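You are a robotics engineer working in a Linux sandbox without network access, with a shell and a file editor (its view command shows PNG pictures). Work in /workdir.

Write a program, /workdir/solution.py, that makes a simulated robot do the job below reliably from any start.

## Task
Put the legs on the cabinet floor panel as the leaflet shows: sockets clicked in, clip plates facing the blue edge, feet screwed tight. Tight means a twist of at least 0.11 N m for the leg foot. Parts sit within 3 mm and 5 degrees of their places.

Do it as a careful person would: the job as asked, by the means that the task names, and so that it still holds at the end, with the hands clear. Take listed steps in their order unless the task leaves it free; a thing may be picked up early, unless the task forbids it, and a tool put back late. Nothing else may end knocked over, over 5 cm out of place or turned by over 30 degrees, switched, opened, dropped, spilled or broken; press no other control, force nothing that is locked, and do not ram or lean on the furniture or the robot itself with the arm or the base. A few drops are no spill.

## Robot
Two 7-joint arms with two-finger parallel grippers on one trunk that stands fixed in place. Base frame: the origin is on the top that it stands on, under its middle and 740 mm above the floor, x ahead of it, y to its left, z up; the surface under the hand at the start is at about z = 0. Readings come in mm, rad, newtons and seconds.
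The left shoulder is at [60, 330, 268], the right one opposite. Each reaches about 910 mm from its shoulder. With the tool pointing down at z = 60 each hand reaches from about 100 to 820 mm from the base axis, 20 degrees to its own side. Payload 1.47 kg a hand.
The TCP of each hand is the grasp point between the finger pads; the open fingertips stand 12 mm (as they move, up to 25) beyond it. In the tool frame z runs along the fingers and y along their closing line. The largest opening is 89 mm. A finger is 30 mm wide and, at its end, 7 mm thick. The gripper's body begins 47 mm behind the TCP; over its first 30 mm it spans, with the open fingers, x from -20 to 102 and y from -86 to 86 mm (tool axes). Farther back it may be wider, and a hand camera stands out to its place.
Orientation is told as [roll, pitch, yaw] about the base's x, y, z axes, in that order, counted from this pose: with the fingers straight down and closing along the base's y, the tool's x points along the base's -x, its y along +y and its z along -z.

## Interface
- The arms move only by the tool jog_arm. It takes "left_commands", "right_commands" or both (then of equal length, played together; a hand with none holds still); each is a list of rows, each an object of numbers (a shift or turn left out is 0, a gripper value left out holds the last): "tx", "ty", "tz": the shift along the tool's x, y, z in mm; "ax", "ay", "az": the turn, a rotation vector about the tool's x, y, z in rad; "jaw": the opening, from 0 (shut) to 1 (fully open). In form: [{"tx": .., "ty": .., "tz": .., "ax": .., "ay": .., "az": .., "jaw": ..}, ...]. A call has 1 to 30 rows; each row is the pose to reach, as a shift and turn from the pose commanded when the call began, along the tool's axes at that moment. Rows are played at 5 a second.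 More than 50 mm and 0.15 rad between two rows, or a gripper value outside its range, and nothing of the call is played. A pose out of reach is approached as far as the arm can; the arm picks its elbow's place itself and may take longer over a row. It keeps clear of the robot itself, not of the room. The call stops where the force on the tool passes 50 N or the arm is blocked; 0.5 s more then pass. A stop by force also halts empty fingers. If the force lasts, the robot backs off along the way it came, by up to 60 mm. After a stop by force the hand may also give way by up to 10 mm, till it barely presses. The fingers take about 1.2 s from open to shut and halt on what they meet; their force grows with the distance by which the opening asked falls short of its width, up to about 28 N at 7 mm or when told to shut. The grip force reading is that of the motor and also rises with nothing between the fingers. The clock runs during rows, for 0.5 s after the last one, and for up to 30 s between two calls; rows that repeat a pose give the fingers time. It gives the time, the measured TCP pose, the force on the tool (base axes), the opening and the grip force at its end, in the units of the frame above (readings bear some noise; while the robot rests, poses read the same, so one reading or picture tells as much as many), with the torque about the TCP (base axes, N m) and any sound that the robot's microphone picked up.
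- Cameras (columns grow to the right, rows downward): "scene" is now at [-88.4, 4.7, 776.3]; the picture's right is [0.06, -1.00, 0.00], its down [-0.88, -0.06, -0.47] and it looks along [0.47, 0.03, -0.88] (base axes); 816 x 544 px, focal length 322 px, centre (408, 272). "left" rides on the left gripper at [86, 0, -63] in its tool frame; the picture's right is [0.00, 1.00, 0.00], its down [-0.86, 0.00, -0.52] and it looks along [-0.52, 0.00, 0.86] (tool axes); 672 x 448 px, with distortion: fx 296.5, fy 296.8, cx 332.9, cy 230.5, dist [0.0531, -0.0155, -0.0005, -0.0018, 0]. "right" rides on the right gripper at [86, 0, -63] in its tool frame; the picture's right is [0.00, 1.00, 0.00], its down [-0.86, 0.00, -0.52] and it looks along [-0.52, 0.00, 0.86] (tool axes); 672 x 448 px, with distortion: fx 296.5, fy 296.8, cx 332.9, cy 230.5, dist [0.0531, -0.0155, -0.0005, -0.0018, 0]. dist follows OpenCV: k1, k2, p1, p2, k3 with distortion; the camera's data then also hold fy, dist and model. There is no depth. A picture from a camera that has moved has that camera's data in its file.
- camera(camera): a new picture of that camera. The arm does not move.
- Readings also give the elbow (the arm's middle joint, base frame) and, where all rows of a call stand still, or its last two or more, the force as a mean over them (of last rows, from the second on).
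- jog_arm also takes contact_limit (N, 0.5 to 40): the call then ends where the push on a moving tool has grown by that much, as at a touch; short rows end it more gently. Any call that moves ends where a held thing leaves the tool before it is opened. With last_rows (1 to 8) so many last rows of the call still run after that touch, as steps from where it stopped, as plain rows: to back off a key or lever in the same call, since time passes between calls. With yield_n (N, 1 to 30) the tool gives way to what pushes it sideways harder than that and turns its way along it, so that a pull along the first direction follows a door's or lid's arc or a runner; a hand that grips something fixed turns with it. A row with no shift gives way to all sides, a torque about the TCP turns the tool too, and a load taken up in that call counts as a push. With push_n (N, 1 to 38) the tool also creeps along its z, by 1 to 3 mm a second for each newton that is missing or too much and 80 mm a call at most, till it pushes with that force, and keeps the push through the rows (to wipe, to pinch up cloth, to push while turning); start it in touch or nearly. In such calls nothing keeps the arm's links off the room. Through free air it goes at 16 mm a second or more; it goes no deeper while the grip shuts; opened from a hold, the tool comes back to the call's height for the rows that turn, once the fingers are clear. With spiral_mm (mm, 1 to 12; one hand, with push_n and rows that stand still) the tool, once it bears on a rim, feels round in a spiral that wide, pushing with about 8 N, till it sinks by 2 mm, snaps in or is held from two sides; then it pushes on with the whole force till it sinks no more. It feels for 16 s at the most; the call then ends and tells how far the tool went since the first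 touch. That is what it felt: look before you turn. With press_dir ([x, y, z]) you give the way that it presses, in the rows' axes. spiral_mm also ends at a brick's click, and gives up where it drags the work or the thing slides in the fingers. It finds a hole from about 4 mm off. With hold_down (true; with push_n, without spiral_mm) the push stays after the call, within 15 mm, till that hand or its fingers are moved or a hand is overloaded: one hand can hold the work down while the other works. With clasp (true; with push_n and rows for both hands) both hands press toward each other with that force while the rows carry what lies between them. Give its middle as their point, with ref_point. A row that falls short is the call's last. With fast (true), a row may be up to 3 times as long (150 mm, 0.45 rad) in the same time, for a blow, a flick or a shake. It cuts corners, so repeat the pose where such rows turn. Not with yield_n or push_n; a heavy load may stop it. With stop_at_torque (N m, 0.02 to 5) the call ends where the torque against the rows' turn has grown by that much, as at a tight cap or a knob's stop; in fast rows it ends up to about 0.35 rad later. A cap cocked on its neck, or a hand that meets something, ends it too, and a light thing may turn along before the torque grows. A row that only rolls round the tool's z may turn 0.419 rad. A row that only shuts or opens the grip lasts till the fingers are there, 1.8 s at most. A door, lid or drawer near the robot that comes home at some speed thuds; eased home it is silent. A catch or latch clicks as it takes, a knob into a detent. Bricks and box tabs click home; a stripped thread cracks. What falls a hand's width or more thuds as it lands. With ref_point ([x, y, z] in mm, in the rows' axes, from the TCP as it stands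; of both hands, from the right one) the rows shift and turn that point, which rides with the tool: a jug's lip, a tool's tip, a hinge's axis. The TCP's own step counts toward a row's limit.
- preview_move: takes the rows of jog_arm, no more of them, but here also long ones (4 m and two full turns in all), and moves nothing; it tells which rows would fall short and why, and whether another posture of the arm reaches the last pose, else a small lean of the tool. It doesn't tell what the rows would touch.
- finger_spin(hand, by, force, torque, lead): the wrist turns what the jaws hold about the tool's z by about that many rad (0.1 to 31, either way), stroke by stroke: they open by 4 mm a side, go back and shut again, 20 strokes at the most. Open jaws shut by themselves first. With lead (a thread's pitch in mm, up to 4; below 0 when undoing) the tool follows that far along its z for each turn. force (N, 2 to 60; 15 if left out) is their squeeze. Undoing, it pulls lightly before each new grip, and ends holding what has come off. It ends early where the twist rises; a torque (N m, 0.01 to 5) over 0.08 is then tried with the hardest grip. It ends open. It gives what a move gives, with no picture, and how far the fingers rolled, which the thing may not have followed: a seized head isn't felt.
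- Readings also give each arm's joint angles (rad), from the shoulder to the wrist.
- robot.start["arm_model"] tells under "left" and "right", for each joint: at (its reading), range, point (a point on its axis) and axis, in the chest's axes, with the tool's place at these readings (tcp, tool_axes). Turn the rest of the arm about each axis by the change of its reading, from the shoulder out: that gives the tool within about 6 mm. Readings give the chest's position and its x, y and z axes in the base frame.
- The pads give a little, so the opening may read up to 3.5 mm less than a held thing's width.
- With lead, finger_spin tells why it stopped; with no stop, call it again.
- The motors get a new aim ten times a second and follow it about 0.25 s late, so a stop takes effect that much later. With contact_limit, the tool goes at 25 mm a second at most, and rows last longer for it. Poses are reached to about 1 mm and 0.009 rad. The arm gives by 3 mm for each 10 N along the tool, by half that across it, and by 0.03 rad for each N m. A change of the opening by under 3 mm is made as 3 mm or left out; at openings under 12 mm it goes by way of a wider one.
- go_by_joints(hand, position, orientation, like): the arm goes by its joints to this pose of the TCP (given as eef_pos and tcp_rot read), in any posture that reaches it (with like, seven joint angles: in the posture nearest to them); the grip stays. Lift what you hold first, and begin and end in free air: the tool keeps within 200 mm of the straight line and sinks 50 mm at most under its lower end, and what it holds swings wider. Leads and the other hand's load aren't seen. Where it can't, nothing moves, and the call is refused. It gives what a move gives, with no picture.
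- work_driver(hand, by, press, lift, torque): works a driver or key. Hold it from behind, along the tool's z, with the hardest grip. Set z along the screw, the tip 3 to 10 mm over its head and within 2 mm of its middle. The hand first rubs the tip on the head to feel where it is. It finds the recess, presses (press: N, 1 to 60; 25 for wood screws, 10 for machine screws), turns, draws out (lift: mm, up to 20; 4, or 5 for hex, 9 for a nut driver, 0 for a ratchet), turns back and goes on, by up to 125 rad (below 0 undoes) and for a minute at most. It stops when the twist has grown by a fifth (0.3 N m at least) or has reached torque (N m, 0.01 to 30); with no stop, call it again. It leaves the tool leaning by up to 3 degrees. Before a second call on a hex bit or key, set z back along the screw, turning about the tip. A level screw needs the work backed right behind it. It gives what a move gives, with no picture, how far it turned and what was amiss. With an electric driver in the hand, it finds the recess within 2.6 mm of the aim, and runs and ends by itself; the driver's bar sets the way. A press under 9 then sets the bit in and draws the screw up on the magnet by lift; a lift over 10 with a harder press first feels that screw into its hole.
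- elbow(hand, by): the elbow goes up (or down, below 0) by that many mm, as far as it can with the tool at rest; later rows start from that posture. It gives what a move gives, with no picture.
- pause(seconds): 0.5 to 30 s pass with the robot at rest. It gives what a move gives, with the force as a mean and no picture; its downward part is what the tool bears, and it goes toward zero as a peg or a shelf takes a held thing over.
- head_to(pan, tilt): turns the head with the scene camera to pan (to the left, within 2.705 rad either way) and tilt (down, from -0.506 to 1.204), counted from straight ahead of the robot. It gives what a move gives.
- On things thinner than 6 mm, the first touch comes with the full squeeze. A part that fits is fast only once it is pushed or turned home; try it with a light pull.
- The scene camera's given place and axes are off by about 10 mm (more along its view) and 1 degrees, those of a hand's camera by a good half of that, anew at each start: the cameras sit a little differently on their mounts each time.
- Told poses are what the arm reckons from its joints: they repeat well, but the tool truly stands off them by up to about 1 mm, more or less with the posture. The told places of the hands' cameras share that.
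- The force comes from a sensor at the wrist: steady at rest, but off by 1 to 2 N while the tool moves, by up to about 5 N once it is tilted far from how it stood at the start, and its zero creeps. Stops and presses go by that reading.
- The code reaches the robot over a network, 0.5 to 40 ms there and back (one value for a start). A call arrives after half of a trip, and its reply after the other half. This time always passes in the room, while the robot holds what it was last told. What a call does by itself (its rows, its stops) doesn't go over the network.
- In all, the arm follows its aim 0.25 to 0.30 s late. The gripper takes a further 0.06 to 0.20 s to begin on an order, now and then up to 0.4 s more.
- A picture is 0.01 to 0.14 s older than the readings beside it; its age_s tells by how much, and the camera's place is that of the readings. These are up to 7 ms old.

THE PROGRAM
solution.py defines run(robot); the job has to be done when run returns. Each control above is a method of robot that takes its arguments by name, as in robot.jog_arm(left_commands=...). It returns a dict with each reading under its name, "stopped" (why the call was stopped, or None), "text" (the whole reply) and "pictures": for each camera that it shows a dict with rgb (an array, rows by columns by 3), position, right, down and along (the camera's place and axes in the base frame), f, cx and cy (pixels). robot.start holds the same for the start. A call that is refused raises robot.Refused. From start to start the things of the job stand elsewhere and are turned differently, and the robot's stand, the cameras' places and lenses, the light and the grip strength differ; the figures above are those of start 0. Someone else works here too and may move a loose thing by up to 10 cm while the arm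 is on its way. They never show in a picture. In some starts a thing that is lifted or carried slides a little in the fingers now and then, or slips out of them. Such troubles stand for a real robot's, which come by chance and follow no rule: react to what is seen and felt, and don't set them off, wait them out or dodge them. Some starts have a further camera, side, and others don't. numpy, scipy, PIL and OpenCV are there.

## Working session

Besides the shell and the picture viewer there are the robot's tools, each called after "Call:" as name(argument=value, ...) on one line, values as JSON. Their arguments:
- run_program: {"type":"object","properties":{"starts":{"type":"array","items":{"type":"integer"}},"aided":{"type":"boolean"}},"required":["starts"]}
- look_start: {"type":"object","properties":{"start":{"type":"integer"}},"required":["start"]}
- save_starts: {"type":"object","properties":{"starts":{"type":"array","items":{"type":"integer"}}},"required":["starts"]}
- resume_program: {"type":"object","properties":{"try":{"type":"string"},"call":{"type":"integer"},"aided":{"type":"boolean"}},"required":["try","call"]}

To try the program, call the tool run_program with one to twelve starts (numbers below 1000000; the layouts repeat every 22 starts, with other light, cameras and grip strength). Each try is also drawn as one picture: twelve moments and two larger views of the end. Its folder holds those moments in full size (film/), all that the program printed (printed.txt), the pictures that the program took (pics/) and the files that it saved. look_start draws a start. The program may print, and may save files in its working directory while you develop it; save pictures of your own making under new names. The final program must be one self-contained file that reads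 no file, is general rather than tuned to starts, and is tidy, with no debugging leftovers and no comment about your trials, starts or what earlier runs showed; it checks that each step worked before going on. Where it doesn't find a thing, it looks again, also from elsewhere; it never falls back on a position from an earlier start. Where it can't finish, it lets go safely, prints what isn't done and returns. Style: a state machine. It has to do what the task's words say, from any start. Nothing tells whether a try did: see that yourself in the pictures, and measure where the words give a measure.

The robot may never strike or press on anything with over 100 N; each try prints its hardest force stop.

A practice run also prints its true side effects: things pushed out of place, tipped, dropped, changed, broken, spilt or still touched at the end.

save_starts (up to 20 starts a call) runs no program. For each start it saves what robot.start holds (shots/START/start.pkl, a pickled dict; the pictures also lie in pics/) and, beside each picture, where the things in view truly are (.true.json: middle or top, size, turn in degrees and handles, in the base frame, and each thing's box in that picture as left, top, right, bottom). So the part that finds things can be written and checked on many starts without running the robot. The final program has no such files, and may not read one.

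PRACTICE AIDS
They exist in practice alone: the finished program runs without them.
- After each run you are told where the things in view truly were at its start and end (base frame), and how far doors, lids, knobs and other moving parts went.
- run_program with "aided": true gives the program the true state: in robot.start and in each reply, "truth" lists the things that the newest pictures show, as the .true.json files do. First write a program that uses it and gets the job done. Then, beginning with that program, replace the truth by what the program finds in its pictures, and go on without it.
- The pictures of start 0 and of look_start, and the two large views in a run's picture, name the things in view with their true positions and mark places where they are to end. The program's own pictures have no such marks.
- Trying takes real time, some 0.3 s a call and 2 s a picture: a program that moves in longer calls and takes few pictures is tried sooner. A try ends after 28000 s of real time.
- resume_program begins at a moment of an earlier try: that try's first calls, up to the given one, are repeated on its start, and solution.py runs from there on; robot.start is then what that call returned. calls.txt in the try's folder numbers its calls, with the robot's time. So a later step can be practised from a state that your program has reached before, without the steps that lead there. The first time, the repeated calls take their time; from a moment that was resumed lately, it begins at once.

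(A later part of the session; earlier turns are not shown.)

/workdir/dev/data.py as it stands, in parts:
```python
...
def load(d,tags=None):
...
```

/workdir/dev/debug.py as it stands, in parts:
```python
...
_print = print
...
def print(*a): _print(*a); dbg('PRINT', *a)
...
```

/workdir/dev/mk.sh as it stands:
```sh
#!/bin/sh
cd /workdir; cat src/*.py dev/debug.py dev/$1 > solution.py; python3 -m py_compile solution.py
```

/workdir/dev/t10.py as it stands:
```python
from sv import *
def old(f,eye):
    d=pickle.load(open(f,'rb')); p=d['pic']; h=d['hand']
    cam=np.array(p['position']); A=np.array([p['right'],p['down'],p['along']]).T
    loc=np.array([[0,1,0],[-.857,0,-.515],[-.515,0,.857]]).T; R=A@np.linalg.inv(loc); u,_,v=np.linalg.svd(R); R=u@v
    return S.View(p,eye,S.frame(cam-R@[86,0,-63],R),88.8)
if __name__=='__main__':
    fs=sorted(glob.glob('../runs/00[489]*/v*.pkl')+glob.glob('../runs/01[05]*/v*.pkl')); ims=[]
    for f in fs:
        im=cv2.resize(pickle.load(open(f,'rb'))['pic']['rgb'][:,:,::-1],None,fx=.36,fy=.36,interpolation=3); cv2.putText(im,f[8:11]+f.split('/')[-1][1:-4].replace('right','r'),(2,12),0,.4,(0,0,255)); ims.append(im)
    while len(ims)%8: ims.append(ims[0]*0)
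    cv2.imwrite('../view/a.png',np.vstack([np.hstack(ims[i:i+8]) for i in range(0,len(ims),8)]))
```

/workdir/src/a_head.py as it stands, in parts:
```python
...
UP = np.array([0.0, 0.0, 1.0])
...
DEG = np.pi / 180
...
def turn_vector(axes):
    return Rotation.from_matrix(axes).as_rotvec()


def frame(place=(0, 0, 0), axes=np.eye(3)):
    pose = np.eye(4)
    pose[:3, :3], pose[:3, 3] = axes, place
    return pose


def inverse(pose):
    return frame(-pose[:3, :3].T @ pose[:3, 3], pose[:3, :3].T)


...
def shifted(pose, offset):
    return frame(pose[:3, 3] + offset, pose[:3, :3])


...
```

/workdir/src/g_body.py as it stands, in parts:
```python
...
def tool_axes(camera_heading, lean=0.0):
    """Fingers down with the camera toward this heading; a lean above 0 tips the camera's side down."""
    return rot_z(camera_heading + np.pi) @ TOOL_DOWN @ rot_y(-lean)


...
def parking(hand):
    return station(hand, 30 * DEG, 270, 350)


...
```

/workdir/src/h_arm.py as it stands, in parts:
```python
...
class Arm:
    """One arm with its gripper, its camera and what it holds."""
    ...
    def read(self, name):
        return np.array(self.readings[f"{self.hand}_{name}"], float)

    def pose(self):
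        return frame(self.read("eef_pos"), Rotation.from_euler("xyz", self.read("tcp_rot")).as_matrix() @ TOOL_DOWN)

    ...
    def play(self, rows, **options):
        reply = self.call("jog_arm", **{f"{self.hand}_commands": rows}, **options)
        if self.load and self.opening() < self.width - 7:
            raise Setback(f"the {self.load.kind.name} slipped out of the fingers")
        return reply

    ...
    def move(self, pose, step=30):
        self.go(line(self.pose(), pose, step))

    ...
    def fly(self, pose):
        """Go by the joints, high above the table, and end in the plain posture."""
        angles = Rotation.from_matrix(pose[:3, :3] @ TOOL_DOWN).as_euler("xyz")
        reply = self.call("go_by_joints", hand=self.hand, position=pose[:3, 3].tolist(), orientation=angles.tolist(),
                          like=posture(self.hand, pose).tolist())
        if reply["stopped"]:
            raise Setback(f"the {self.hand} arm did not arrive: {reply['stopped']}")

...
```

```bash
cd /workdir && sed -n 66,100p runs/023_start4/debug.txt | cut -c1-250; echo; sed -n 401,425p runs/023_start1/debug.txt | cut -c1-250
```

```text
   61 t108 r jog_ 2  [117.5, -7.1, 65.8] [0.4, -0.1, -159.6] F[-0.2, -0.3, -0.2] T[0.04, -0.04, 0.01] op60.1 q[0.2, -0.5, 1.3, 2.7, 0.7, 0.7, 0.5]  
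   62 t110 r jog_ 7 {'contact_limit': 6} [118.0, -7.9, 41.9] [-0.1, 0.0, -160.1] F[-0.1, -0.3, 0.0] T[0.05, -0.02, 0.01] op60.1 q[0.0, -0.4, 1.5, 2.7, 0.7, 0.6, 0.5]  
   63 t112 r jog_ 1  [118.0, -7.9, 42.0] [-0.1, 0.0, -160.1] F[0.1, -0.5, 0.3] T[0.07, 0.03, 0.01] op45.6 q[0.0, -0.4, 1.5, 2.7, 0.7, 0.6, 0.5]  
   64 t114 r jog_ 5  [117.6, -8.1, 141.5] [-0.1, 0.0, -160.1] F[0.2, -0.1, -0.5] T[0.02, 0.02, 0.01] op45.6 q[0.4, -0.7, 1.0, 2.6, 0.7, 1.0, 0.5]  
   65 look
  fit socket s0.78 sp0.5 in tool [-0.38, -0.12, 42.52] ax[-0.1, -0.1] yaw19.9 moved [-0.4, -0.0, -0.5] [0.0, -0.1, -0.0]
  fit socket s0.78 sp3 in tool [-0.52, -0.13, 42.74] ax[-0.2, -0.1] yaw19.9 moved [-0.1, -0.0, -0.2] [0.0, -0.1, -0.0]
== aim cpu9
   66 t117 r jog_ 11  [274.6, -169.9, 135.8] [-0.3, -0.1, -128.2] F[-0.2, -0.3, -0.5] T[0.04, -0.04, 0.01] op45.6 q[0.2, -0.6, 0.4, 2.8, 0.3, 0.9, -0.5]  
   67 look
  fit socket s0.92 sp0.5 in tool [-0.61, -0.37, 42.59] ax[-0.1, -0.1] yaw-38.1 moved [-0.0, 0.3, -0.1] [-0.0, -0.0, -0.0]
  fit socket s0.93 sp3 in tool [-0.72, -0.48, 42.67] ax[0.1, -0.1] yaw-38.1 moved [-0.0, 0.2, -0.1] [0.1, 0.1, 0.0]
  panel [-0.53, 0.2, -0.11] -0.11
== insert cpu9
   68 t118 r jog_ 5  [275.2, -168.7, 65.8] [0.0, 0.0, -128.1] F[0.0, -0.2, -0.5] T[0.04, -0.01, 0.01] op45.6 q[0.2, -0.4, 0.5, 2.9, 0.3, 0.6, -0.5]  
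   69 t119 r jog_ 2  [275.2, -169.7, 65.5] [0.0, 0.0, -128.2] F[0.1, -0.2, -0.5] T[0.04, 0.01, 0.01] op45.6 q[0.2, -0.4, 0.5, 2.9, 0.3, 0.6, -0.5]  
   70 t120 r jog_ 2  [274.2, -169.8, 65.5] [-0.4, -0.3, -128.7] F[0.1, -0.5, -0.7] T[0.08, 0.0, 0.01] op45.6 q[0.2, -0.4, 0.5, 2.9, 0.3, 0.6, -0.5]  
   71 t123 r jog_ 12 {'contact_limit': 4} [274.9, -169.2, 59.6] [0.0, -0.1, -128.2] F[-0.2, -1.3, -0.2] T[0.03, -0.02, 0.01] op45.6 q[0.2, -0.4, 0.5, 2.9, 0.3, 0.6, -0.5] stopped in row 9 (right hand): the force on the tool changed by as much as was 
   72 t124 r jog_ 3  [275.2, -169.3, 59.5] [0.0, -0.1, -128.2] F[-2.0, -2.8, 5.7] T[0.0, 0.01, 0.02] op45.6 q[0.2, -0.4, 0.5, 2.9, 0.3, 0.6, -0.5]  
   73 t125 r jog_ 1  [275.0, -169.8, 64.6] [0.0, 0.0, -128.1] F[-0.1, 0.0, -0.8] T[0.01, -0.03, 0.01] op45.6 q[0.2, -0.4, 0.5, 2.9, 0.3, 0.6, -0.5]  
   74 t126 r jog_ 2  [274.0, -169.4, 65.4] [0.0, 0.0, -128.6] F[0.0, -0.1, -0.6] T[0.01, -0.01, 0.01] op45.6 q[0.2, -0.4, 0.5, 2.9, 0.3, 0.6, -0.5]  
   75 t127 r jog_ 2  [273.1, -169.2, 65.5] [-0.4, -0.3, -128.1] F[0.1, -0.2, -0.6] T[0.04, 0.0, 0.01] op45.6 q[0.2, -0.4, 0.5, 2.9, 0.3, 0.6, -0.5]  
   76 t128 r jog_ 2  [274.1, -170.2, 65.1] [0.0, 0.0, -128.7] F[-0.1, -0.4, -0.6] T[0.07, -0.03, 0.01] op45.6 q[0.2, -0.4, 0.5, 2.9, 0.3, 0.6, -0.5]  
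   77 t130 r jog_ 11 {'contact_limit': 4} [274.1, -169.7, 59.6] [-0.1, -0.1, -128.1] F[0.2, -0.7, -0.1] T[0.03, 0.01, 0.01] op45.6 q[0.2, -0.4, 0.5, 2.9, 0.3, 0.6, -0.5] stopped in row 8 (right hand): the force on the tool changed by as much as was a
   78 t131 r jog_ 3  [274.0, -169.7, 57.3] [0.0, -0.1, -128.2] F[0.4, -0.6, -0.6] T[-0.01, 0.01, 0.01] op45.6 q[0.2, -0.4, 0.5, 2.9, 0.3, 0.6, -0.5]  
   79 t132 r jog_ 1  [273.8, -169.9, 64.1] [0.0, -0.1, -128.1] F[0.1, -0.2, -0.3] T[0.03, 0.0, 0.01] op45.6 q[0.2, -0.4, 0.5, 2.9, 0.3, 0.6, -0.5]  
   80 t133 r jog_ 2  [274.3, -168.4, 64.9] [-0.1, -0.1, -128.7] F[0.1, -0.3, -0.5] T[0.05, 0.0, 0.0] op45.6 q[0.2, -0.4, 0.5, 2.9, 0.3, 0.6, -0.5]  
   81 t134 r jog_ 2  [275.2, -168.5, 66.0] [-0.1, -0.1, -128.2] F[0.1, -0.2, -0.4] T[0.03, 0.0, 0.01] op45.6 q[0.2, -0.4, 0.5, 2.9, 0.3, 0.6, -0.5]  
   82 t135 r jog_ 2  [274.0, -169.6, 65.3] [-0.1, -0.1, -128.2] F[0.0, -0.3, -0.7] T[0.05, -0.01, 0.01] op45.6 q[0.2, -0.4, 0.5, 2.9, 0.3, 0.6, -0.5]  
   83 t137 r jog_ 11 {'contact_limit': 4} [274.2, -169.5, 59.7] [-0.1, -0.1, -128.2] F[0.1, -0.7, 0.0] T[0.03, -0.01, 0.01] op45.6 q[0.2, -0.4, 0.5, 2.9, 0.3, 0.6, -0.5] stopped in row 8 (right hand): the force on the tool changed by as much as was a
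   84 t138 r jog_ 3  [274.0, -169.8, 57.4] [0.0, -0.1, -128.2] F[0.2, -0.9, -0.7] T[-0.03, 0.0, 0.0] op45.6 q[0.2, -0.4, 0.5, 2.9, 0.3, 0.6, -0.5]  
   85 t139 r jog_ 1  [274.1, -169.6, 64.8] [-0.3, 0.2, -128.2] F[-0.1, -0.2, -1.0] T[0.03, -0.02, 0.01] op45.6 q[0.2, -0.4, 0.5, 2.9, 0.3, 0.6, -0.5]  
   86 t140 r jog_ 2  [275.0, -167.6, 64.5] [0.0, -0.2, -128.2] F[0.0, -0.3, -0.7] T[0.04, -0.01, 0.01] op45.6 q[0.2, -0.4, 0.5, 2.9, 0.3, 0.6, -0.5]  
   87 t141 r jog_ 2  [273.7, -168.5, 66.2] [0.0, -0.2, -128.2] F[0.2, 0.1, -0.7] T[-0.01, 0.01, 0.01] op45.6 q[0.2, -0.4, 0.5, 2.9, 0.3, 0.6, -0.5]  
   88 t142 r jog_ 2  [274.9, -167.8, 65.2] [-0.3, 0.2, -128.7] F[0.0, -0.1, -0.7] T[0.02, -0.02, 0.0] op45.6 q[0.2, -0.4, 0.5, 2.9, 0.3, 0.6, -0.5]  

== aim cpu18
   278 t408 l jog_ 18  [308.0, -146.6, 198.8] [-0.5, 0.2, -133.8] F[-0.1, 0.3, 0.2] T[-0.05, -0.01, -0.01] op37.4 q[0.6, 0.3, 0.6, 1.8, -0.2, 1.1, 2.0]  
   279 t409 l jog_ 2  [272.8, -169.9, 193.3] [-0.5, -0.3, -130.3] F[0.0, -0.2, -0.3] T[0.01, 0.0, -0.02] op37.4 q[0.6, 0.3, 0.6, 1.8, -0.2, 1.1, 2.2]  
   280 look
  fit leg s0.75 sp0.5 in tool [0.63, 0.04, 75.51] ax[-0.2, -0.5] yaw-38.5 moved [0.3, -0.0, -0.0] [-0.0, -0.0, -0.5]
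  fit leg s0.75 sp3 in tool [1.03, 0.01, 74.94] ax[-0.7, -0.5] yaw-38.2 moved [0.3, -0.2, 0.6] [-0.3, -0.4, -0.3]
  panel [-0.08, 0.11, -0.01] 0.03
  fit socket s1.00 sp0.4 in tool [2.12, 2.89, 185.14] ax[-0.3, -0.5] yaw140.6 moved [0.1, -0.1, -0.4] [-0.0, 0.0, 0.0]
== insert cpu19
   281 t411 l jog_ 5  [275.7, -170.7, 122.6] [-0.6, -0.2, -128.7] F[0.0, 0.3, 0.0] T[-0.07, 0.01, -0.02] op37.4 q[0.7, 0.4, 0.5, 1.9, -0.3, 0.9, 2.2]  
   282 t412 l jog_ 2  [274.9, -170.7, 123.5] [-0.6, -0.3, -129.2] F[0.0, -0.1, 0.0] T[0.01, 0.01, -0.03] op37.4 q[0.7, 0.4, 0.6, 1.9, -0.3, 0.9, 2.2]  
   283 t413 l jog_ 2  [274.5, -170.3, 122.8] [-0.1, 0.0, -129.2] F[-0.1, 0.0, -0.2] T[-0.01, 0.01, -0.02] op37.4 q[0.7, 0.4, 0.5, 1.9, -0.3, 0.9, 2.2]  
   284 t415 l jog_ 11 {'contact_limit': 8} [275.0, -170.1, 115.8] [-0.5, -0.2, -128.7] F[0.0, 0.4, 0.9] T[0.05, -0.03, 0.0] op37.4 q[0.6, 0.4, 0.6, 1.9, -0.3, 0.9, 2.3] stopped in row 11 (left hand): the force on the tool changed by as much as was as
   285 t416 l jog_ 3  [275.0, -170.2, 115.8] [-0.5, -0.1, -128.7] F[-0.7, 1.8, 4.4] T[0.11, -0.01, 0.02] op37.4 q[0.6, 0.4, 0.6, 1.9, -0.3, 0.9, 2.3]  
   286 t417 l jog_ 1  [274.8, -170.6, 120.5] [-0.5, -0.2, -128.8] F[-0.2, 0.0, -0.1] T[0.0, -0.02, -0.01] op37.4 q[0.6, 0.4, 0.6, 1.9, -0.3, 0.9, 2.2]  
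   287 t418 l jog_ 2  [273.7, -170.8, 122.6] [-0.5, -0.2, -129.3] F[0.1, 0.1, -0.3] T[-0.02, 0.04, -0.04] op37.4 q[0.6, 0.4, 0.6, 1.9, -0.3, 0.9, 2.2]  
   288 t419 l jog_ 2  [273.8, -169.6, 123.2] [-0.5, -0.2, -128.8] F[0.1, 0.4, -0.4] T[-0.06, 0.03, -0.03] op37.4 q[0.6, 0.4, 0.6, 1.9, -0.3, 0.9, 2.2]  
   289 t420 l jog_ 2  [273.5, -170.7, 122.9] [-0.5, -0.2, -129.3] F[-0.2, 0.4, -0.2] T[-0.07, -0.03, -0.02] op37.4 q[0.6, 0.4, 0.6, 1.9, -0.3, 0.9, 2.2]  
   290 t423 l jog_ 11 {'contact_limit': 8} [274.6, -170.6, 116.3] [-0.4, -0.2, -128.7] F[0.8, 0.3, 0.8] T[-0.02, -0.01, -0.02] op37.4 q[0.6, 0.4, 0.6, 1.9, -0.3, 0.9, 2.3] stopped in row 11 (left hand): the force on the tool changed by as much as was
   291 t424 l jog_ 3  [274.4, -170.7, 116.3] [-0.3, -0.1, -128.7] F[1.2, 1.2, 3.9] T[0.01, -0.04, 0.01] op37.4 q[0.7, 0.4, 0.6, 1.9, -0.3, 0.9, 2.3]  
   292 t425 l jog_ 1  [273.1, -170.1, 121.2] [-0.5, -0.2, -128.8] F[-0.1, 0.1, -0.6] T[-0.03, 0.0, -0.02] op37.4 q[0.6, 0.4, 0.6, 1.9, -0.3, 0.9, 2.2]  
   293 t426 l jog_ 2  [275.5, -171.2, 122.5] [-0.5, -0.3, -129.3] F[-0.1, 0.0, -0.2] T[-0.01, 0.0, -0.02] op37.4 q[0.6, 0.4, 0.6, 1.9, -0.3, 0.9, 2.2]  
   294 t427 l jog_ 2  [274.4, -170.5, 123.3] [-0.5, -0.2, -128.8] F[0.0, 0.2, -0.3] T[-0.02, 0.02, -0.04] op37.4 q[0.6, 0.4, 0.6, 1.9, -0.3, 0.9, 2.2]  
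   295 t428 l jog_ 2  [274.4, -170.6, 123.3] [-0.5, -0.2, -128.8] F[0.1, 0.1, -0.2] T[-0.01, 0.03, -0.03] op37.4 q[0.6, 0.4, 0.6, 1.9, -0.3, 0.9, 2.2]  
   296 t431 l jog_ 12 {'contact_limit': 8} [275.1, -170.3, 116.1] [-0.5, -0.2, -129.2] F[0.1, 0.5, 0.9] T[-0.01, -0.01, 0.0] op37.4 q[0.6, 0.4, 0.6, 1.9, -0.3, 0.9, 2.2] stopped in row 12 (left hand): the force on the tool changed by as much as was a
```

```bash
cd /workdir && cat > dev/x30.py <<'EOF'

def run(robot):
    readings = dict(robot.start)
    arm = Arm(robot, 'right', readings); other = Arm(robot, 'left', readings)
    out = []
    for a in (other, arm):
        a.move(shifted(a.pose(), UP * max(0, 350 - a.pose()[2, 3]))); a.fly(parking(a.hand))
    P = frame((400, -120, 200), tool_axes(60 * DEG))
    arm.fly(P)
    cmd = np.zeros(6)
    keys = ("tx", "ty", "tz", "ax", "ay", "az")
    def step(tag, *ds, **opt):
        nonlocal cmd
        rows = [dict(zip(keys, map(float, d))) for d in ds]
        r = arm.play(rows, **opt)
        cmd = cmd + np.array(ds[-1], float)
        rel = inverse(P) @ arm.pose()
        meas = np.r_[rel[:3, 3], turn_vector(rel[:3, :3])]
        out.append((tag, cmd.copy(), meas, arm.read('joint angles'), r['t']))
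        if len(out) == 1: _print(r['text']); _print({k: v for k, v in r.items() if k not in ('text', 'pictures')})
    z = np.zeros(6); e = np.eye(6)
    for _ in range(4): step('null', z)
    for i, d in ((0, .3), (1, .3), (2, .3), (5, .002)):
        for s, n in ((1, 10), (-1, 20), (1, 10)):
            for _ in range(n): step(f'{keys[i]}{s:+d}', e[i] * d * s)
    for _ in range(4):
        step('up', -20 * e[2]); step('down', 20 * e[2])
    for _ in range(4):
        d = np.array([4, 4, -15, 0, 0, 0]); step('sl up', d); step('sl down', -d)
    for _ in range(4):
        d = np.array([4, 4, -15, 0, 0, 0]); step('loop', d, d, z, z)
    for _ in range(4): step('null', z, z, z)
    for _ in range(10): step('feel', e[2], 2 * e[2], 3 * e[2], contact_limit=4)
    pickle.dump(out, open('steps.pkl', 'wb'))
EOF
dev/mk.sh x30.py && echo ok
```

```text
ok
```

Call:
run_program(starts=[0])

```text
start 0: the program ran to its end; ended at 172 s after 203 calls; force stops 0; side effects: none; picture: runs/024_start0/film.png
truly, at the start (base frame, mm): cabinet leg middle [295.0, 476.0, 52.0], turned -79.0 degrees; toe kick clip middle [551.0, 410.0, 10.0], turned 154.0 degrees; cabinet leg middle [443.0, -160.0, 52.0], turned -157.0 degrees; toe kick clip middle [394.0, -287.0, 10.0], turned 160.0 degrees; cabinet leg middle [418.0, 347.0, 52.0], turned 95.0 degrees; cabinet leg middle [64.0, -204.0, 52.0], turned 142.0 degrees; leg socket middle [432.0, 455.0, 18.0], turned 167.0 degrees; leg foot middle [162.0, 393.0, 19.0], turned 163.0 degrees; leg socket middle [198.0, -167.0, 18.0], turned -1.0 degrees; leg foot middle [236.0, -417.0, 19.0], turned -14.0 degrees; leg socket middle [185.0, 304.0, 18.0], turned 169.0 degrees; leg foot middle [451.0, 577.0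, 19.0], turned -92.0 degrees; leg socket middle [549.0, -232.0, 18.0], turned 60.0 degrees; leg foot middle [502.0, -388.0, 19.0], turned -55.0 degrees; leaflet middle [601.0, 108.0, 133.0], turned -90.0 degrees
truly, at the end (base frame, mm): cabinet leg middle [295.0, 476.0, 52.0], turned -79.0 degrees; toe kick clip middle [551.0, 410.0, 10.0], turned 154.0 degrees; cabinet leg middle [443.0, -160.0, 52.0], turned -157.0 degrees; toe kick clip middle [394.0, -287.0, 10.0], turned 160.0 degrees; cabinet leg middle [418.0, 347.0, 52.0], turned 95.0 degrees; cabinet leg middle [64.0, -204.0, 52.0], turned 142.0 degrees; leg socket middle [432.0, 455.0, 18.0], turned 167.0 degrees; leg socket middle [198.0, -167.0, 18.0], turned -1.0 degrees; leg foot middle [236.0, -417.0, 19.0], turned -14.0 degrees; leg socket middle [185.0, 304.0, 18.0], turned 169.0 degrees; leg foot middle [451.0, 577.0, 19.0], turned -92.0 degrees; leg socket middle [549.0, -232.0, 18.0], turned 60.0 degrees; leg foot middle [502.0, -388.0, 19.0], turned -55.0 degrees; leaflet middle [601.0, 108.0, 133.0], turned -90.0 degrees
t: 12.0
left_eef_pos: [293.8, 465.0, 350.0]
left_tcp_rot: [-0.002, 0.004, -2.618]
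left_contact_force: [0.4, -0.3, 0.0]
left_mean force: [0.49, -0.31, -0.04]
left_ft_torque: [0.04, 0.05, 0.0]
left_opening: 88.8
left_grasp_force: 0.0
left_joint angles: [-0.492, -0.709, -0.019, 2.295, -0.016, 1.55, 0.019]
left_elbow: [-73.1, 259.9, 525.0]
right_eef_pos: [400.0, -119.6, 199.5]
right_tcp_rot: [-0.002, -0.001, -2.094]
right_contact_force: [0.1, 0.0, 0.2]
right_mean force: [-0.02, 0.08, 0.18]
right_ft_torque: [0.0, 0.01, 0.0]
right_opening: 88.8
right_grasp_force: 0.1
right_joint angles: [0.538, -0.197, 0.016, 2.337, 0.003, 1.004, -0.497]
right_elbow: [53.9, -332.0, 565.8]
right joints allow a turn about the tool's z of: [3.665, -2.618]
chest position: [0.1, -0.0, 268.1]
chest axes: [[1.0, 0.0, 0.0], [0.0, 1.0, 0.0], [0.0, 0.0, 1.0]]
head pan, tilt: [0.065, 1.077]
{'stopped': None, 't': 12.0, 'left_eef_pos': [293.8, 465.0, 350.0], 'left_tcp_rot': [-0.002, 0.004, -2.618], 'left_contact_force': [0.4, -0.3, 0.0], 'left_mean force': [0.49, -0.31, -0.04], 'left_ft_torque': [0.04, 0.05, 0.0], 'left_opening': 88.8, 'left_grasp_force': 0.0, 'left_joint angles': [-0.492, -0.709, -0.019, 2.295, -0.016, 1.55, 0.019], 'left_elbow': [-73.1, 259.9, 525.0], 'right_eef_pos': [400.0, -119.6, 199.5], 'right_tcp_rot': [-0.002, -0.001, -2.094], 'right_contact_force': [0.1, 0.0, 0.2], 'right_mean force': [-0.02, 0.08, 0.18], 'right_ft_torque': [0.0, 0.01, 0.0], 'right_opening': 88.8, 'right_grasp_force': 0.1, 'right_joint angles': [0.538, -0.197, 0.016, 2.337, 0.003, 1.004, -0.497], 'right_elbow': [53.9, -332.0, 565.8], "right joints allow a turn about the tool's z of": [3.665, -2.618], 'chest position': [0.1, -0.0, 268.1], 'chest axes': [[1.0, 0.0, 0.0], [0.0, 1.0, 0.0], [0.0, 0.0, 1.0]], 'head pan, tilt': [0.065, 1.077]}
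```

```bash
cd /workdir && python3 - <<'EOF'
import pickle, numpy as np
out = pickle.load(open('runs/024_start0/steps.pkl','rb'))
np.set_printoptions(suppress=True, linewidth=200)
q0=out[0][3]
def show(i):
    tag,cmd,meas,q,t = out[i]
    print(f"{i:3d} {tag:7s}", 'c',' '.join(f"{v:5.1f}" for v in cmd[:3]), f"{cmd[5]*1000:4.0f}", '| e', ' '.join(f"{v:5.1f}" for v in (meas-cmd)[:3]), ' '.join(f"{v*1000:3.0f}" for v in (meas-cmd)[3:]), '| q', ' '.join(f"{v*1000:3.0f}" for v in q-q0))
for i in list(range(0,84,2))+list(range(84,164,4))+list(range(164,len(out))): show(i)
EOF
```

```text
  0 null    c   0.0   0.0   0.0    0 | e   0.3  -0.2   0.5   2  -1  -0 | q   0   0   0   0   0   0   0
  2 null    c   0.0   0.0   0.0    0 | e   0.3  -0.2   0.4   2  -1  -0 | q   0   0   0   0   0   0   1
  4 tx+1    c   0.3   0.0   0.0    0 | e   0.0  -0.2   0.4   2  -1  -0 | q   0   0   0   0   0   0   1
  6 tx+1    c   0.9   0.0   0.0    0 | e  -0.6  -0.2   0.4   2  -1  -0 | q   0   0   0   0   0   0   1
  8 tx+1    c   1.5   0.0   0.0    0 | e   0.3   0.2   0.6   2  -1  -0 | q   0   5   1  -5   0   0   1
 10 tx+1    c   2.1   0.0   0.0    0 | e  -0.3   0.3   0.6   2  -1  -0 | q   0   5   1  -5   0   0   1
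 12 tx+1    c   2.7   0.0   0.0    0 | e   0.1  -0.4   0.5   2  -1  -0 | q   0   7   3  -7   2   0   3
 14 tx-1    c   2.7   0.0   0.0    0 | e  -0.1  -0.3   0.5   2  -1  -0 | q   0   7   1  -7   2   0   3
 16 tx-1    c   2.1   0.0   0.0    0 | e  -0.4  -0.1   0.5   2  -1  -0 | q   0   5   1  -5   0   0   1
 18 tx-1    c   1.5   0.0   0.0    0 | e   0.2  -0.1   0.5   2  -1  -0 | q   0   5   1  -5   0   0   1
 20 tx-1    c   0.9   0.0   0.0    0 | e  -0.3  -0.1  -0.1   2  -1  -0 | q   0   0   0  -2   0   1   1
 22 tx-1    c   0.3   0.0   0.0    0 | e   0.2  -0.2   0.3   2  -1  -0 | q   0   0   1  -2   0   1   1
 24 tx-1    c  -0.3   0.0   0.0    0 | e   0.1   0.4   0.3   2  -1  -0 | q  -2  -2   0   0   0   1   0
 26 tx-1    c  -0.9   0.0   0.0    0 | e   0.7   0.4   0.3   2  -1  -0 | q  -2  -2   0   0   0   1  -2
 28 tx-1    c  -1.5   0.0   0.0    0 | e  -0.1  -0.1   0.4   2  -1  -0 | q  -2  -5   0   5   0   1  -2
 30 tx-1    c  -2.1   0.0   0.0    0 | e   0.6  -0.2   0.4   2  -1  -0 | q  -2  -5   0   5   0   1  -2
 32 tx-1    c  -2.7   0.0   0.0    0 | e   0.4   0.4   0.5   2  -1  -0 | q  -4  -7  -2   7   0   1  -4
 34 tx+1    c  -2.7   0.0   0.0    0 | e  -0.5  -0.2   0.6   2  -1  -0 | q  -4 -11  -2  10   0   1  -4
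 36 tx+1    c  -2.1   0.0   0.0    0 | e  -0.2   0.5   0.4   2  -1  -0 | q  -4  -7  -2   7   0   0  -4
 38 tx+1    c  -1.5   0.0   0.0    0 | e  -0.2  -0.1  -0.4   2  -1  -0 | q  -2  -7   0   3   0   3  -2
 40 tx+1    c  -0.9   0.0   0.0    0 | e  -0.8  -0.1  -0.4   2  -1  -0 | q  -2  -7   0   3   0   3  -2
 42 tx+1    c  -0.3   0.0   0.0    0 | e   0.1   0.3  -0.2   2  -1  -0 | q  -2  -2   0  -2   0   3  -2
 44 ty+1    c   0.0   0.3   0.0    0 | e  -0.1   0.1  -0.2   2  -1  -0 | q  -2  -2   0  -2   0   3  -2
 46 ty+1    c   0.0   0.9   0.0    0 | e   0.2   0.5  -0.3   2  -1  -0 | q  -4   2   0  -3   0   3  -2
 48 ty+1    c   0.0   1.5   0.0    0 | e   0.2  -0.2  -0.4   2  -1  -0 | q  -4   0   0  -3   0   3  -2
 50 ty+1    c   0.0   2.1   0.0    0 | e  -0.1   0.5  -0.4   2  -1  -0 | q  -4   2  -2  -5   0   3  -6
 52 ty+1    c   0.0   2.7   0.0    0 | e  -0.1   0.0  -0.4   2  -1  -0 | q  -4   2  -2  -5   0   3  -6
 54 ty-1    c   0.0   2.7   0.0    0 | e  -0.1  -0.0  -0.4   2  -1  -0 | q  -4   2  -2  -5   0   3  -6
 56 ty-1    c   0.0   2.1   0.0    0 | e  -0.1   0.6  -0.4   2  -1  -0 | q  -4   2  -2  -5   0   3  -6
 58 ty-1    c   0.0   1.5   0.0    0 | e   0.2  -0.2  -0.3   2  -1  -0 | q  -4   0   0  -3   0   3  -2
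 60 ty-1    c   0.0   0.9   0.0    0 | e   0.3   0.4  -0.3   2  -1  -0 | q  -4   2   0  -3   0   3  -2
 62 ty-1    c   0.0   0.3   0.0    0 | e  -0.2   0.2  -0.2   2  -1  -0 | q  -4  -2   0   0   0   3  -2
 64 ty-1    c   0.0  -0.3   0.0    0 | e   0.7   0.3  -0.4   2  -1  -0 | q  -2   0   1  -2   2   3   0
 66 ty-1    c   0.0  -0.9   0.0    0 | e   0.1   0.0  -0.3   2  -1  -0 | q  -2  -4   1   0   2   3   1
 68 ty-1    c   0.0  -1.5   0.0    0 | e   0.1   0.6  -0.3   2  -1  -0 | q  -2  -4   1   0   2   3   1
 70 ty-1    c   0.0  -2.1   0.0    0 | e   0.4  -0.3  -0.2   2  -1  -0 | q   0  -5   5   2   2   1   5
 72 ty-1    c   0.0  -2.7   0.0    0 | e   0.3   0.3  -0.2   2  -1  -0 | q   0  -5   5   2   2   1   5
 74 ty+1    c   0.0  -2.7   0.0    0 | e   0.3   0.4   0.0   2  -1  -0 | q   0  -5   5   2   2   1   5
 76 ty+1    c   0.0  -2.1   0.0    0 | e   0.3  -0.3   0.1   2  -1  -0 | q   0  -5   5   3   2   1   5
 78 ty+1    c   0.0  -1.5   0.0    0 | e   0.1   0.7   0.0   2  -1  -0 | q  -2  -4   3   2   2   1   1
 80 ty+1    c   0.0  -0.9   0.0    0 | e   0.2  -0.0   0.0   2  -1  -0 | q  -2  -4   3   2   2   1   1
 82 ty+1    c   0.0  -0.3   0.0    0 | e   0.7   0.1  -0.1   2  -1  -0 | q  -2   0   1  -2   2   1   0
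 84 tz+1    c   0.0   0.0   0.3    0 | e   0.7  -0.3  -0.4   2  -1  -0 | q  -2   0   1  -2   2   1   0
 88 tz+1    c   0.0   0.0   1.5    0 | e  -0.2   0.3  -0.5   2  -1  -0 | q  -4   0   1   2   0  -2  -2
 92 tz+1    c   0.0   0.0   2.7    0 | e  -0.2   0.4  -0.6   2  -1  -0 | q  -4   0   1   3   0  -4  -2
 96 tz-1    c   0.0   0.0   2.1    0 | e  -0.2   0.3  -0.0   2  -1  -0 | q  -4   2   1   3   0  -6  -2
100 tz-1    c   0.0   0.0   0.9    0 | e  -0.3   0.5   0.3   2  -1  -0 | q  -4   0   1   2   0  -2  -2
104 tz-1    c   0.0   0.0  -0.3    0 | e  -0.3   0.3   0.5   2  -1  -0 | q  -4  -2   1   0   2   1  -2
108 tz-1    c   0.0   0.0  -1.5    0 | e  -0.2   0.2  -0.2   2  -1  -0 | q  -4  -4   1  -3   2   7  -2
112 tz-1    c   0.0   0.0  -2.7    0 | e  -0.2   0.5  -0.1   2  -1  -0 | q  -4  -5   1  -5   2  10  -2
116 tz+1    c   0.0   0.0  -2.1    0 | e  -0.2   0.5  -0.7   2  -1  -0 | q  -4  -5   1  -5   2  10  -2
120 tz+1    c   0.0   0.0  -0.9    0 | e  -0.4   0.3   0.5   2  -1  -0 | q  -4  -2   1  -2   2   3  -2
124 az+1    c   0.0   0.0   0.0    2 | e  -0.2   0.2   0.2   2  -1  -2 | q  -4  -2   1   0   2   1  -2
128 az+1    c   0.0   0.0   0.0   10 | e  -0.2   0.2   0.2   2  -2  -1 | q  -6  -2   3   0   2   0   7
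132 az+1    c   0.0   0.0   0.0   18 | e  -0.2   0.2   0.3   2  -2  -0 | q  -6  -2   3   0   2   0  15
136 az-1    c   0.0   0.0   0.0   14 | e  -0.2   0.2   0.3   2  -2   4 | q  -6  -2   3   0   2   0  15
140 az-1    c   0.0   0.0   0.0    6 | e  -0.2   0.2   0.3   2  -2   3 | q  -6  -2   3   2   2   0   7
144 az-1    c   0.0   0.0   0.0   -2 | e  -0.1   0.5  -0.5   2  -2   3 | q  -4  -2   1   0   2   3  -2
148 az-1    c   0.0   0.0   0.0  -10 | e  -0.1   0.5  -0.4   2  -2   1 | q  -4  -2   1   0   0   3 -11
152 az-1    c   0.0   0.0   0.0  -18 | e  -0.1   0.5  -0.4   2  -2   1 | q  -4  -2   0   0   0   3 -20
156 az+1    c   0.0   0.0   0.0  -14 | e  -0.1   0.5  -0.4   2  -2  -3 | q  -4  -2   0   0   0   3 -20
160 az+1    c   0.0   0.0   0.0   -6 | e  -0.1   0.5  -0.4   2  -2  -2 | q  -4  -2   1   0   0   3 -11
164 up      c   0.0   0.0 -20.0    0 | e   0.0  -0.6   0.2   0   0  -0 | q  -6 -26   5 -37   2  61   0
165 down    c   0.0   0.0   0.0    0 | e  -0.0   0.4   0.0   2  -2  -0 | q  -7   0   5  -2   2   3  -2
166 up      c   0.0   0.0 -20.0    0 | e  -0.2  -0.6   0.0   0   0  -0 | q  -7 -26   7 -37   2  61  -2
167 down    c   0.0   0.0   0.0    0 | e  -0.3  -0.3   0.6   2  -4  -0 | q  -9  -2   8   0   2   1  -2
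168 up      c   0.0   0.0 -20.0    0 | e  -0.3  -0.1   0.2   0   0  -0 | q -11 -26   8 -37   4  61  -2
169 down    c   0.0   0.0   0.0    0 | e  -0.0  -0.4   0.4   2  -2  -0 | q -11  -2  10   0   4   1   0
170 up      c   0.0   0.0 -20.0    0 | e  -0.2   0.0  -0.5   0   0  -0 | q -13 -26  10 -38   4  62  -4
171 down    c   0.0   0.0   0.0    0 | e  -0.2   0.3   0.1   2  -2  -0 | q -14  -2  12   0   4   1  -4
172 sl up   c   4.0   4.0 -15.0    0 | e  -0.3  -0.0  -0.1   2  -2  -0 | q -18  -2  10 -45   4  47  -7
173 sl down c   0.0   0.0   0.0    0 | e  -0.1   0.1  -0.4   2  -2  -0 | q -16  -2  14  -2   4   3  -4
174 sl up   c   4.0   4.0 -15.0    0 | e   0.0  -0.2   0.4   2  -2  -0 | q -18   0  12 -47   4  47  -6
175 sl down c   0.0   0.0   0.0    0 | e  -0.2   0.1  -0.3   2  -2  -0 | q -18  -2  15  -2   4   1  -4
176 sl up   c   4.0   4.0 -15.0    0 | e  -0.4   0.0   0.3   2  -2  -0 | q -21  -2  14 -45   4  47  -7
177 sl down c   0.0   0.0   0.0    0 | e   0.2   0.3   0.4   2  -2  -0 | q -20   0  17   0   4   1  -4
178 sl up   c   4.0   4.0 -15.0    0 | e  -0.3   0.1   0.1   2  -2  -0 | q -23   0  15 -47   4  47  -7
179 sl down c   0.0   0.0   0.0    0 | e  -0.1   0.1   0.9   2  -2  -0 | q -21   0  19   0   6   0  -4
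180 loop    c   0.0   0.0   0.0    0 | e  -0.1  -0.4   0.0   2  -2  -0 | q -23  -2  21   0   6   1  -4
181 loop    c   0.0   0.0   0.0    0 | e  -0.5  -0.2   0.3   2  -2  -0 | q -25  -4  22   2   6   1  -6
182 loop    c   0.0   0.0   0.0    0 | e   0.1   0.1  -0.5   2  -2  -0 | q -27  -2  24  -2   6   3  -6
183 loop    c   0.0   0.0   0.0    0 | e  -0.1  -0.0  -0.2   2  -2  -0 | q -28  -2  26   0   7   1  -6
184 null    c   0.0   0.0   0.0    0 | e   0.0   0.0  -0.1   2  -2  -0 | q -28  -2  26   0   7   1  -6
185 null    c   0.0   0.0   0.0    0 | e   0.0   0.0  -0.1   2  -2  -0 | q -28  -2  26   0   7   1  -6
186 null    c   0.0   0.0   0.0    0 | e   0.0   0.0  -0.1   2  -2  -0 | q -28  -2  26   0   7   1  -6
187 null    c   0.0   0.0   0.0    0 | e   0.0   0.0  -0.1   2  -2  -0 | q -28  -2  26   0   7   1  -6
188 feel    c   0.0   0.0   3.0    0 | e  -0.0   0.1   0.3   2  -2  -0 | q -28   3  26   5   7  -7  -6
189 feel    c   0.0   0.0   6.0    0 | e   0.1   0.1  -0.3   2  -2  -0 | q -28   5  26   9   7 -16  -6
190 feel    c   0.0   0.0   9.0    0 | e  -0.2   0.0   0.2   2  -2  -0 | q -28  10  26  16   7 -27  -6
191 feel    c   0.0   0.0  12.0    0 | e   0.3   0.3   0.4   2  -2  -0 | q -28  15  26  21   6 -37  -6
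192 feel    c   0.0   0.0  15.0    0 | e   0.2   0.3  -0.2   2  -2  -0 | q -28  17  26  24   6 -44  -6
193 feel    c   0.0   0.0  18.0    0 | e   0.4   0.2   0.1   2  -2  -0 | q -30  24  28  30   6 -55  -6
194 feel    c   0.0   0.0  21.0    0 | e   0.2   0.1  -0.3   2  -2  -0 | q -30  26  28  35   6 -62  -6
195 feel    c   0.0   0.0  24.0    0 | e   0.1   0.1   0.3   2  -2  -0 | q -30  31  28  40   6 -72  -4
196 feel    c   0.0   0.0  27.0    0 | e  -0.0   0.1   0.1   2  -2  -0 | q -30  36  28  45   6 -81  -4
197 feel    c   0.0   0.0  30.0    0 | e   0.3   0.2   0.2   2  -2  -0 | q -30  42  28  51   6 -91  -4
```

```bash
cd /workdir && python3 - <<'EOF'
import pickle, numpy as np
out = pickle.load(open('runs/024_start0/steps.pkl','rb'))
q0=out[0][3]
def show(i):
    tag,cmd,meas,q,t = out[i]
    print(f"{i:3d} {tag:7s}", 'c',' '.join(f"{v:5.1f}" for v in cmd[:3]), f"{cmd[5]*1000:4.0f}", '| m', ' '.join(f"{v:5.1f}" for v in (meas)[:3]), ' '.join(f"{v*1000:3.0f}" for v in (meas)[3:]), '| q', ' '.join(f"{v*1000:3.0f}" for v in q-q0))
for i in range(123,146): show(i)
E=np.array([m-c for _,c,m,_,_ in out]); print(E.mean(0), E.std(0))
EOF
sed -n 1,12p runs/023_start4/calls.txt | cut -c1-200; grep -n "" runs/023_start4/calls.txt | sed -n 68,76p | cut -c1-400
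```

```text
123 tz+1    c   0.0   0.0   0.0    0 | m  -0.3   0.1   0.3   2  -1  -0 | q  -4  -2   1   0   2   1  -2
124 az+1    c   0.0   0.0   0.0    2 | m  -0.2   0.2   0.2   2  -1  -0 | q  -4  -2   1   0   2   1  -2
125 az+1    c   0.0   0.0   0.0    4 | m  -0.2   0.2   0.2   2  -1  -0 | q  -4  -2   1   0   2   1  -2
126 az+1    c   0.0   0.0   0.0    6 | m  -0.2   0.2   0.2   2  -2   9 | q  -6  -2   3   0   2   0   7
127 az+1    c   0.0   0.0   0.0    8 | m  -0.2   0.2   0.2   2  -2   9 | q  -6  -2   3   0   2   0   7
128 az+1    c   0.0   0.0   0.0   10 | m  -0.2   0.2   0.2   2  -2   9 | q  -6  -2   3   0   2   0   7
129 az+1    c   0.0   0.0   0.0   12 | m  -0.2   0.2   0.2   2  -2   9 | q  -6  -2   3   0   2   0   7
130 az+1    c   0.0   0.0   0.0   14 | m  -0.2   0.2   0.2   2  -2   9 | q  -6  -2   3   0   2   0   7
131 az+1    c   0.0   0.0   0.0   16 | m  -0.2   0.2   0.3   2  -2  18 | q  -6  -2   3   0   2   0  15
132 az+1    c   0.0   0.0   0.0   18 | m  -0.2   0.2   0.3   2  -2  18 | q  -6  -2   3   0   2   0  15
133 az+1    c   0.0   0.0   0.0   20 | m  -0.2   0.2   0.3   2  -2  18 | q  -6  -2   3   0   2   0  15
134 az-1    c   0.0   0.0   0.0   18 | m  -0.2   0.2   0.3   2  -2  18 | q  -6  -2   3   0   2   0  15
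135 az-1    c   0.0   0.0   0.0   16 | m  -0.2   0.2   0.3   2  -2  18 | q  -6  -2   3   0   2   0  15
136 az-1    c   0.0   0.0   0.0   14 | m  -0.2   0.2   0.3   2  -2  18 | q  -6  -2   3   0   2   0  15
137 az-1    c   0.0   0.0   0.0   12 | m  -0.2   0.2   0.3   2  -2   9 | q  -6  -2   3   0   2   0   7
138 az-1    c   0.0   0.0   0.0   10 | m  -0.2   0.2   0.3   2  -2   9 | q  -6  -2   3   2   2   0   7
139 az-1    c   0.0   0.0   0.0    8 | m  -0.2   0.2   0.3   2  -2   9 | q  -6  -2   3   2   2   0   7
140 az-1    c   0.0   0.0   0.0    6 | m  -0.2   0.2   0.3   2  -2   9 | q  -6  -2   3   2   2   0   7
141 az-1    c   0.0   0.0   0.0    4 | m  -0.2   0.2   0.3   2  -2   9 | q  -6  -2   3   2   2   0   7
142 az-1    c   0.0   0.0   0.0    2 | m  -0.1   0.5  -0.6   2  -2   1 | q  -4  -4   1  -2   2   3  -2
143 az-1    c   0.0   0.0   0.0    0 | m  -0.1   0.5  -0.5   2  -2   1 | q  -4  -2   1  -2   2   3  -2
144 az-1    c   0.0   0.0   0.0   -2 | m  -0.1   0.5  -0.5   2  -2   1 | q  -4  -2   1   0   2   3  -2
145 az-1    c   0.0   0.0   0.0   -4 | m  -0.1   0.5  -0.5   2  -2   1 | q  -4  -2   1  -2   2   3  -2
[-0.07448488  0.17155816  0.01767677  0.00195945 -0.00133359 -0.00026751] [2.80437360e-01 3.04547597e-01 3.60331857e-01 2.81407246e-04
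 5.41112018e-04 1.27502974e-03]
1 1.0 s jog_arm
2 4.4 s go_by_joints
3 5.6 s jog_arm
4 9.2 s go_by_joints
5 10.4 s go_by_joints
6 10.4 s camera
7 12.0 s go_by_joints
8 12.0 s camera
9 13.6 s go_by_joints
10 13.6 s camera
11 15.1 s go_by_joints
12 15.1 s camera
68:68 118.5 s jog_arm
69:69 119.4 s jog_arm
70:70 120.4 s jog_arm
71:71 122.8 s jog_arm
72:72 123.9 s jog_arm
73:73 124.7 s jog_arm
74:74 125.7 s jog_arm
75:75 126.7 s jog_arm
76:76 127.6 s jog_arm
```

```bash
cd /workdir && grep -l "spiral_mm" runs/*/solution.py | head; grep -l "yield_n" runs/*/solution.py | head -3; ls dev; for f in $(grep -l "spiral_mm" runs/*/solution.py | head -3); do d=$(dirname $f); echo "== $d"; grep -n "spiral_mm" $f | cut -c1-220; grep -i -m6 "spiral\|since the first touch\|felt" $d/printed.txt | cut -c1-330; done
```

```text
runs/014_start0/solution.py
runs/015_start0/solution.py
a.txt
b.txt
base.py
cal.pkl
cal0.npy
cam.py
data.py
debug.py
kin.py
maps.py
mk.sh
mont.py
sheet.py
sv.py
t1.py
t10.py
t11.py
t12.py
t13.py
t14.py
t15.py
t16.py
t17.py
t18.py
t19.py
t2.py
t20.py
t3.py
t4.py
t5.py
t6.py
t7.py
t8.py
t9.py
truth.py
world.pkl
x1.py
x30.py
== runs/014_start0
111:    rows(g,h,[{}]*5,push_n=12,spiral_mm=6); brief(g,h,'spiral'); print(g.st['text'][-400:])
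121:    rows(g,h,[{}]*5,push_n=12,spiral_mm=6); brief(g,h,'spiral'); print(g.st['text'][-400:])
   EXTRA {'stopped': None, 'left_mean force': [0.43, -0.17, -0.12], 'right_mean force': [0.08, 0.25, 7.38], 'the right tool went since the first touch': [-3.2, 0.6, -5.7]}
## spiral t 62.1 [275.9, -66.3, 55.4] [-0.033, 0.009, -1.538] F [1.9, -1.0, 6.2] T [0.17, -0.09, 0.08] op 46.0 stop None None
the right tool went since the first touch: [-3.2, 0.6, -5.7]
   EXTRA {'stopped': None, 'left_mean force': [0.4, 0.29, -0.01], 'right_mean force': [0.25, 0.07, 7.59], 'the right tool went since the first touch': [-4.7, -2.4, -2.3]}
## spiral t 157.9 [273.9, -70.2, 116.4] [0.009, 0.003, -1.492] F [4.1, 2.2, 6.5] T [0.09, -0.22, 0.06] op 37.6 stop None None
the right tool went since the first touch: [-4.7, -2.4, -2.3]
```

```bash
cd /workdir && cat dev/sv.py dev/data.py | head -60; cat dev/t11.py | head -40; ls runs/023_start0/pics | head -8; ls runs/023_start0/pics | wc -l; cat runs/023_start0/pics/$(ls runs/023_start0/pics | grep json | tail -1)
```

```text
import sys,glob,types,time,numpy as np,cv2,pickle
sys.path.insert(0,'/workdir/dev')
import data
np.set_printoptions(suppress=True,linewidth=200,precision=2)
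S=types.ModuleType('S'); sys.modules['S']=S
exec(compile(''.join(open(f).read() for f in sorted(glob.glob('/workdir/src/*.py'))),'solution.py','exec'),S.__dict__)
def tool(st,h): return S.frame(st[h+'_eef_pos'],S.Rotation.from_euler('xyz',st[h+'_tcp_rot']).as_matrix()@S.TOOL_DOWN)
def views(L,eyes):
    out=[]
    for l in L:
        h=l['hand']; v=S.View(l['pic'],eyes[h],tool(l['st'],h),l['st'][h+'_opening']); v.tag=l['tag']; v.hand=h; v.file=l['file']; out.append(v)
    return out
def truth_pose(t):
    yaw=(t['yaw']-(90 if t['kind']=='clip' else 0))*S.DEG; K={k.name:k for k in S.KINDS}[t['kind']]
    return S.frame((t['centre'][0],t['centre'][1],t['foot_top_z'][0]),S.rot_z(yaw))@S.frame((-7.5 if t['kind']=='clip' else 0,0,0))
import glob,pickle,json,cv2,numpy as np
KIND={'cabinet leg':'leg','leg socket':'socket','leg foot':'foot','toe kick clip':'clip','leaflet':'leaflet'}
def loadpic(f):
    p=json.load(open(f[:-4]+'.json')); p['rgb']=cv2.imread(f)[:,:,::-1].copy(); return p
def survey_runs(): return sorted(glob.glob('/workdir/runs/01[678]_start*'),key=lambda d:int(d.split('start')[-1])%22)
def load(d,tags=None):
    log=pickle.load(open(d+'/log.pkl','rb'))
    fs=[f for f in sorted(glob.glob(d+'/pics/*.png')) if '/000_' not in f]
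    assert len(fs)==len(log),(d,len(fs),len(log))
    tr={}
    for f,l in zip(fs,log):
        l['file']=f
        if tags is None or l['tag'] in tags: l['pic']=loadpic(f)
        for t in l['truth'] or []: tr[t['name'],tuple(t['centre'])]=dict(t,kind=KIND[t['name']])
    return [l for l in log if 'pic' in l],list(tr.values())
from t10 import *
eye=S.Eye()
def V(code,op=88.8):
    f=glob.glob(f'../runs/{code[:3]}*/v{code[3:]}_right*.pkl')[0]; v=old(f,eye); v.opening=op; v.refresh(); return v
P=S.frame((360,70,0))
cal=[V(c,60) for c in('008006','008012','009005','009007','009008','009011','010002','010008','015003','009015','010011')]
for _ in range(2): P,ok=S.calibrate(cal,P)
def draw(v,kind,pose,hid,s=4,w=110):
    pts,px,n,sh=S.outline(v,kind.pieces,pose,hid); c=v.project(S.apply(pose,[0,0,kind.height/2])).astype(int); x0,y0=np.clip(c-w,0,np.array([672,448])-2*w)
    im=cv2.resize((255*(v.rgb[y0:y0+2*w,x0:x0+2*w,::-1]/255.)**.55).astype(np.uint8),(660,660),interpolation=cv2.INTER_CUBIC); s=330/w
    for p in px: cv2.circle(im,tuple((((p-[x0,y0]+.5)*s-.5)*16).astype(int).tolist()),16,(0,255,0),-1,cv2.LINE_AA,4)
    return im
if __name__=='__main__':
    print(P[:2,3],ok,eye.mount[:3],eye.mount[3:]/S.DEG)
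    ims=[]
    for code,kind,g,w in(('008002',S.SOCKET,(549,-232,0,0),80),('009002',S.LEG,(443,-160,0,0),90),('009013',S.CLIP,None,80),('010004',S.FOOT,(502,-388,0,0),90)):
        v=V(code); g=g or (*v.tool[:2,3],0,0); pose=S.frame(g[:3],S.rot_z(S.yaw_of(v.tool)))
        p=S.fit_standing(v,kind,pose,v.fingers); p=S.fit_standing(v,kind,p.pose,v.fingers); print(code,p.pose[:3,3],round(S.yaw_of(p.pose)/S.DEG,1),round(p.score,2),v.tool[:3,3]); ims.append(draw(v,kind,p.pose,v.fingers,w=w))
    for code,kind,z,op,w in(('008008',S.SOCKET,42,46,110),('009007',S.LEG,75,38,120),('009015',S.CLIP,35,48,110),('010008',S.FOOT,43,52.8,110),('008009',S.SOCKET,42,46,110)):
        v=V(code,op); pose=S.frame(v.tool[:3,3]-[0,0,z],S.rot_z(S.yaw_of(v.tool)))
        p=S.fit_part(v,kind,pose,v.tool,(1,.3,.3,0,.01,.3 if kind in(S.LEG,S.CLIP) else 0),v.fingers); l=S.inverse(v.tool)@p.pose
        print(code,l[:3,3],S.turn_vector(l[:3,:3]@np.diag([1,-1,-1]))/S.DEG,round(p.score,2)); ims.append(draw(v,kind,p.pose,v.fingers,w=w))
    cv2.imwrite('../view/a.png',np.vstack([np.hstack(ims[i:i+3]) for i in (0,3,6)]))
000_left.json
000_left.png
000_right.json
000_right.png
000_scene.json
000_scene.png
007_left.json
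007_left.png
354
{"position": [267.6, 452.5, 101.7], "right": [0.5, -0.8661, -0.0003], "down": [-0.5432, -0.3138, 0.7788], "along": [-0.6746, -0.3892, -0.6273], "f": 296.5, "cx": 332.9, "cy": 230.5, "fy": 296.8, "dist": [0.0531, -0.0155, -0.0005, -0.0018, 0], "model": "radial", "age_s": 0.043}
```

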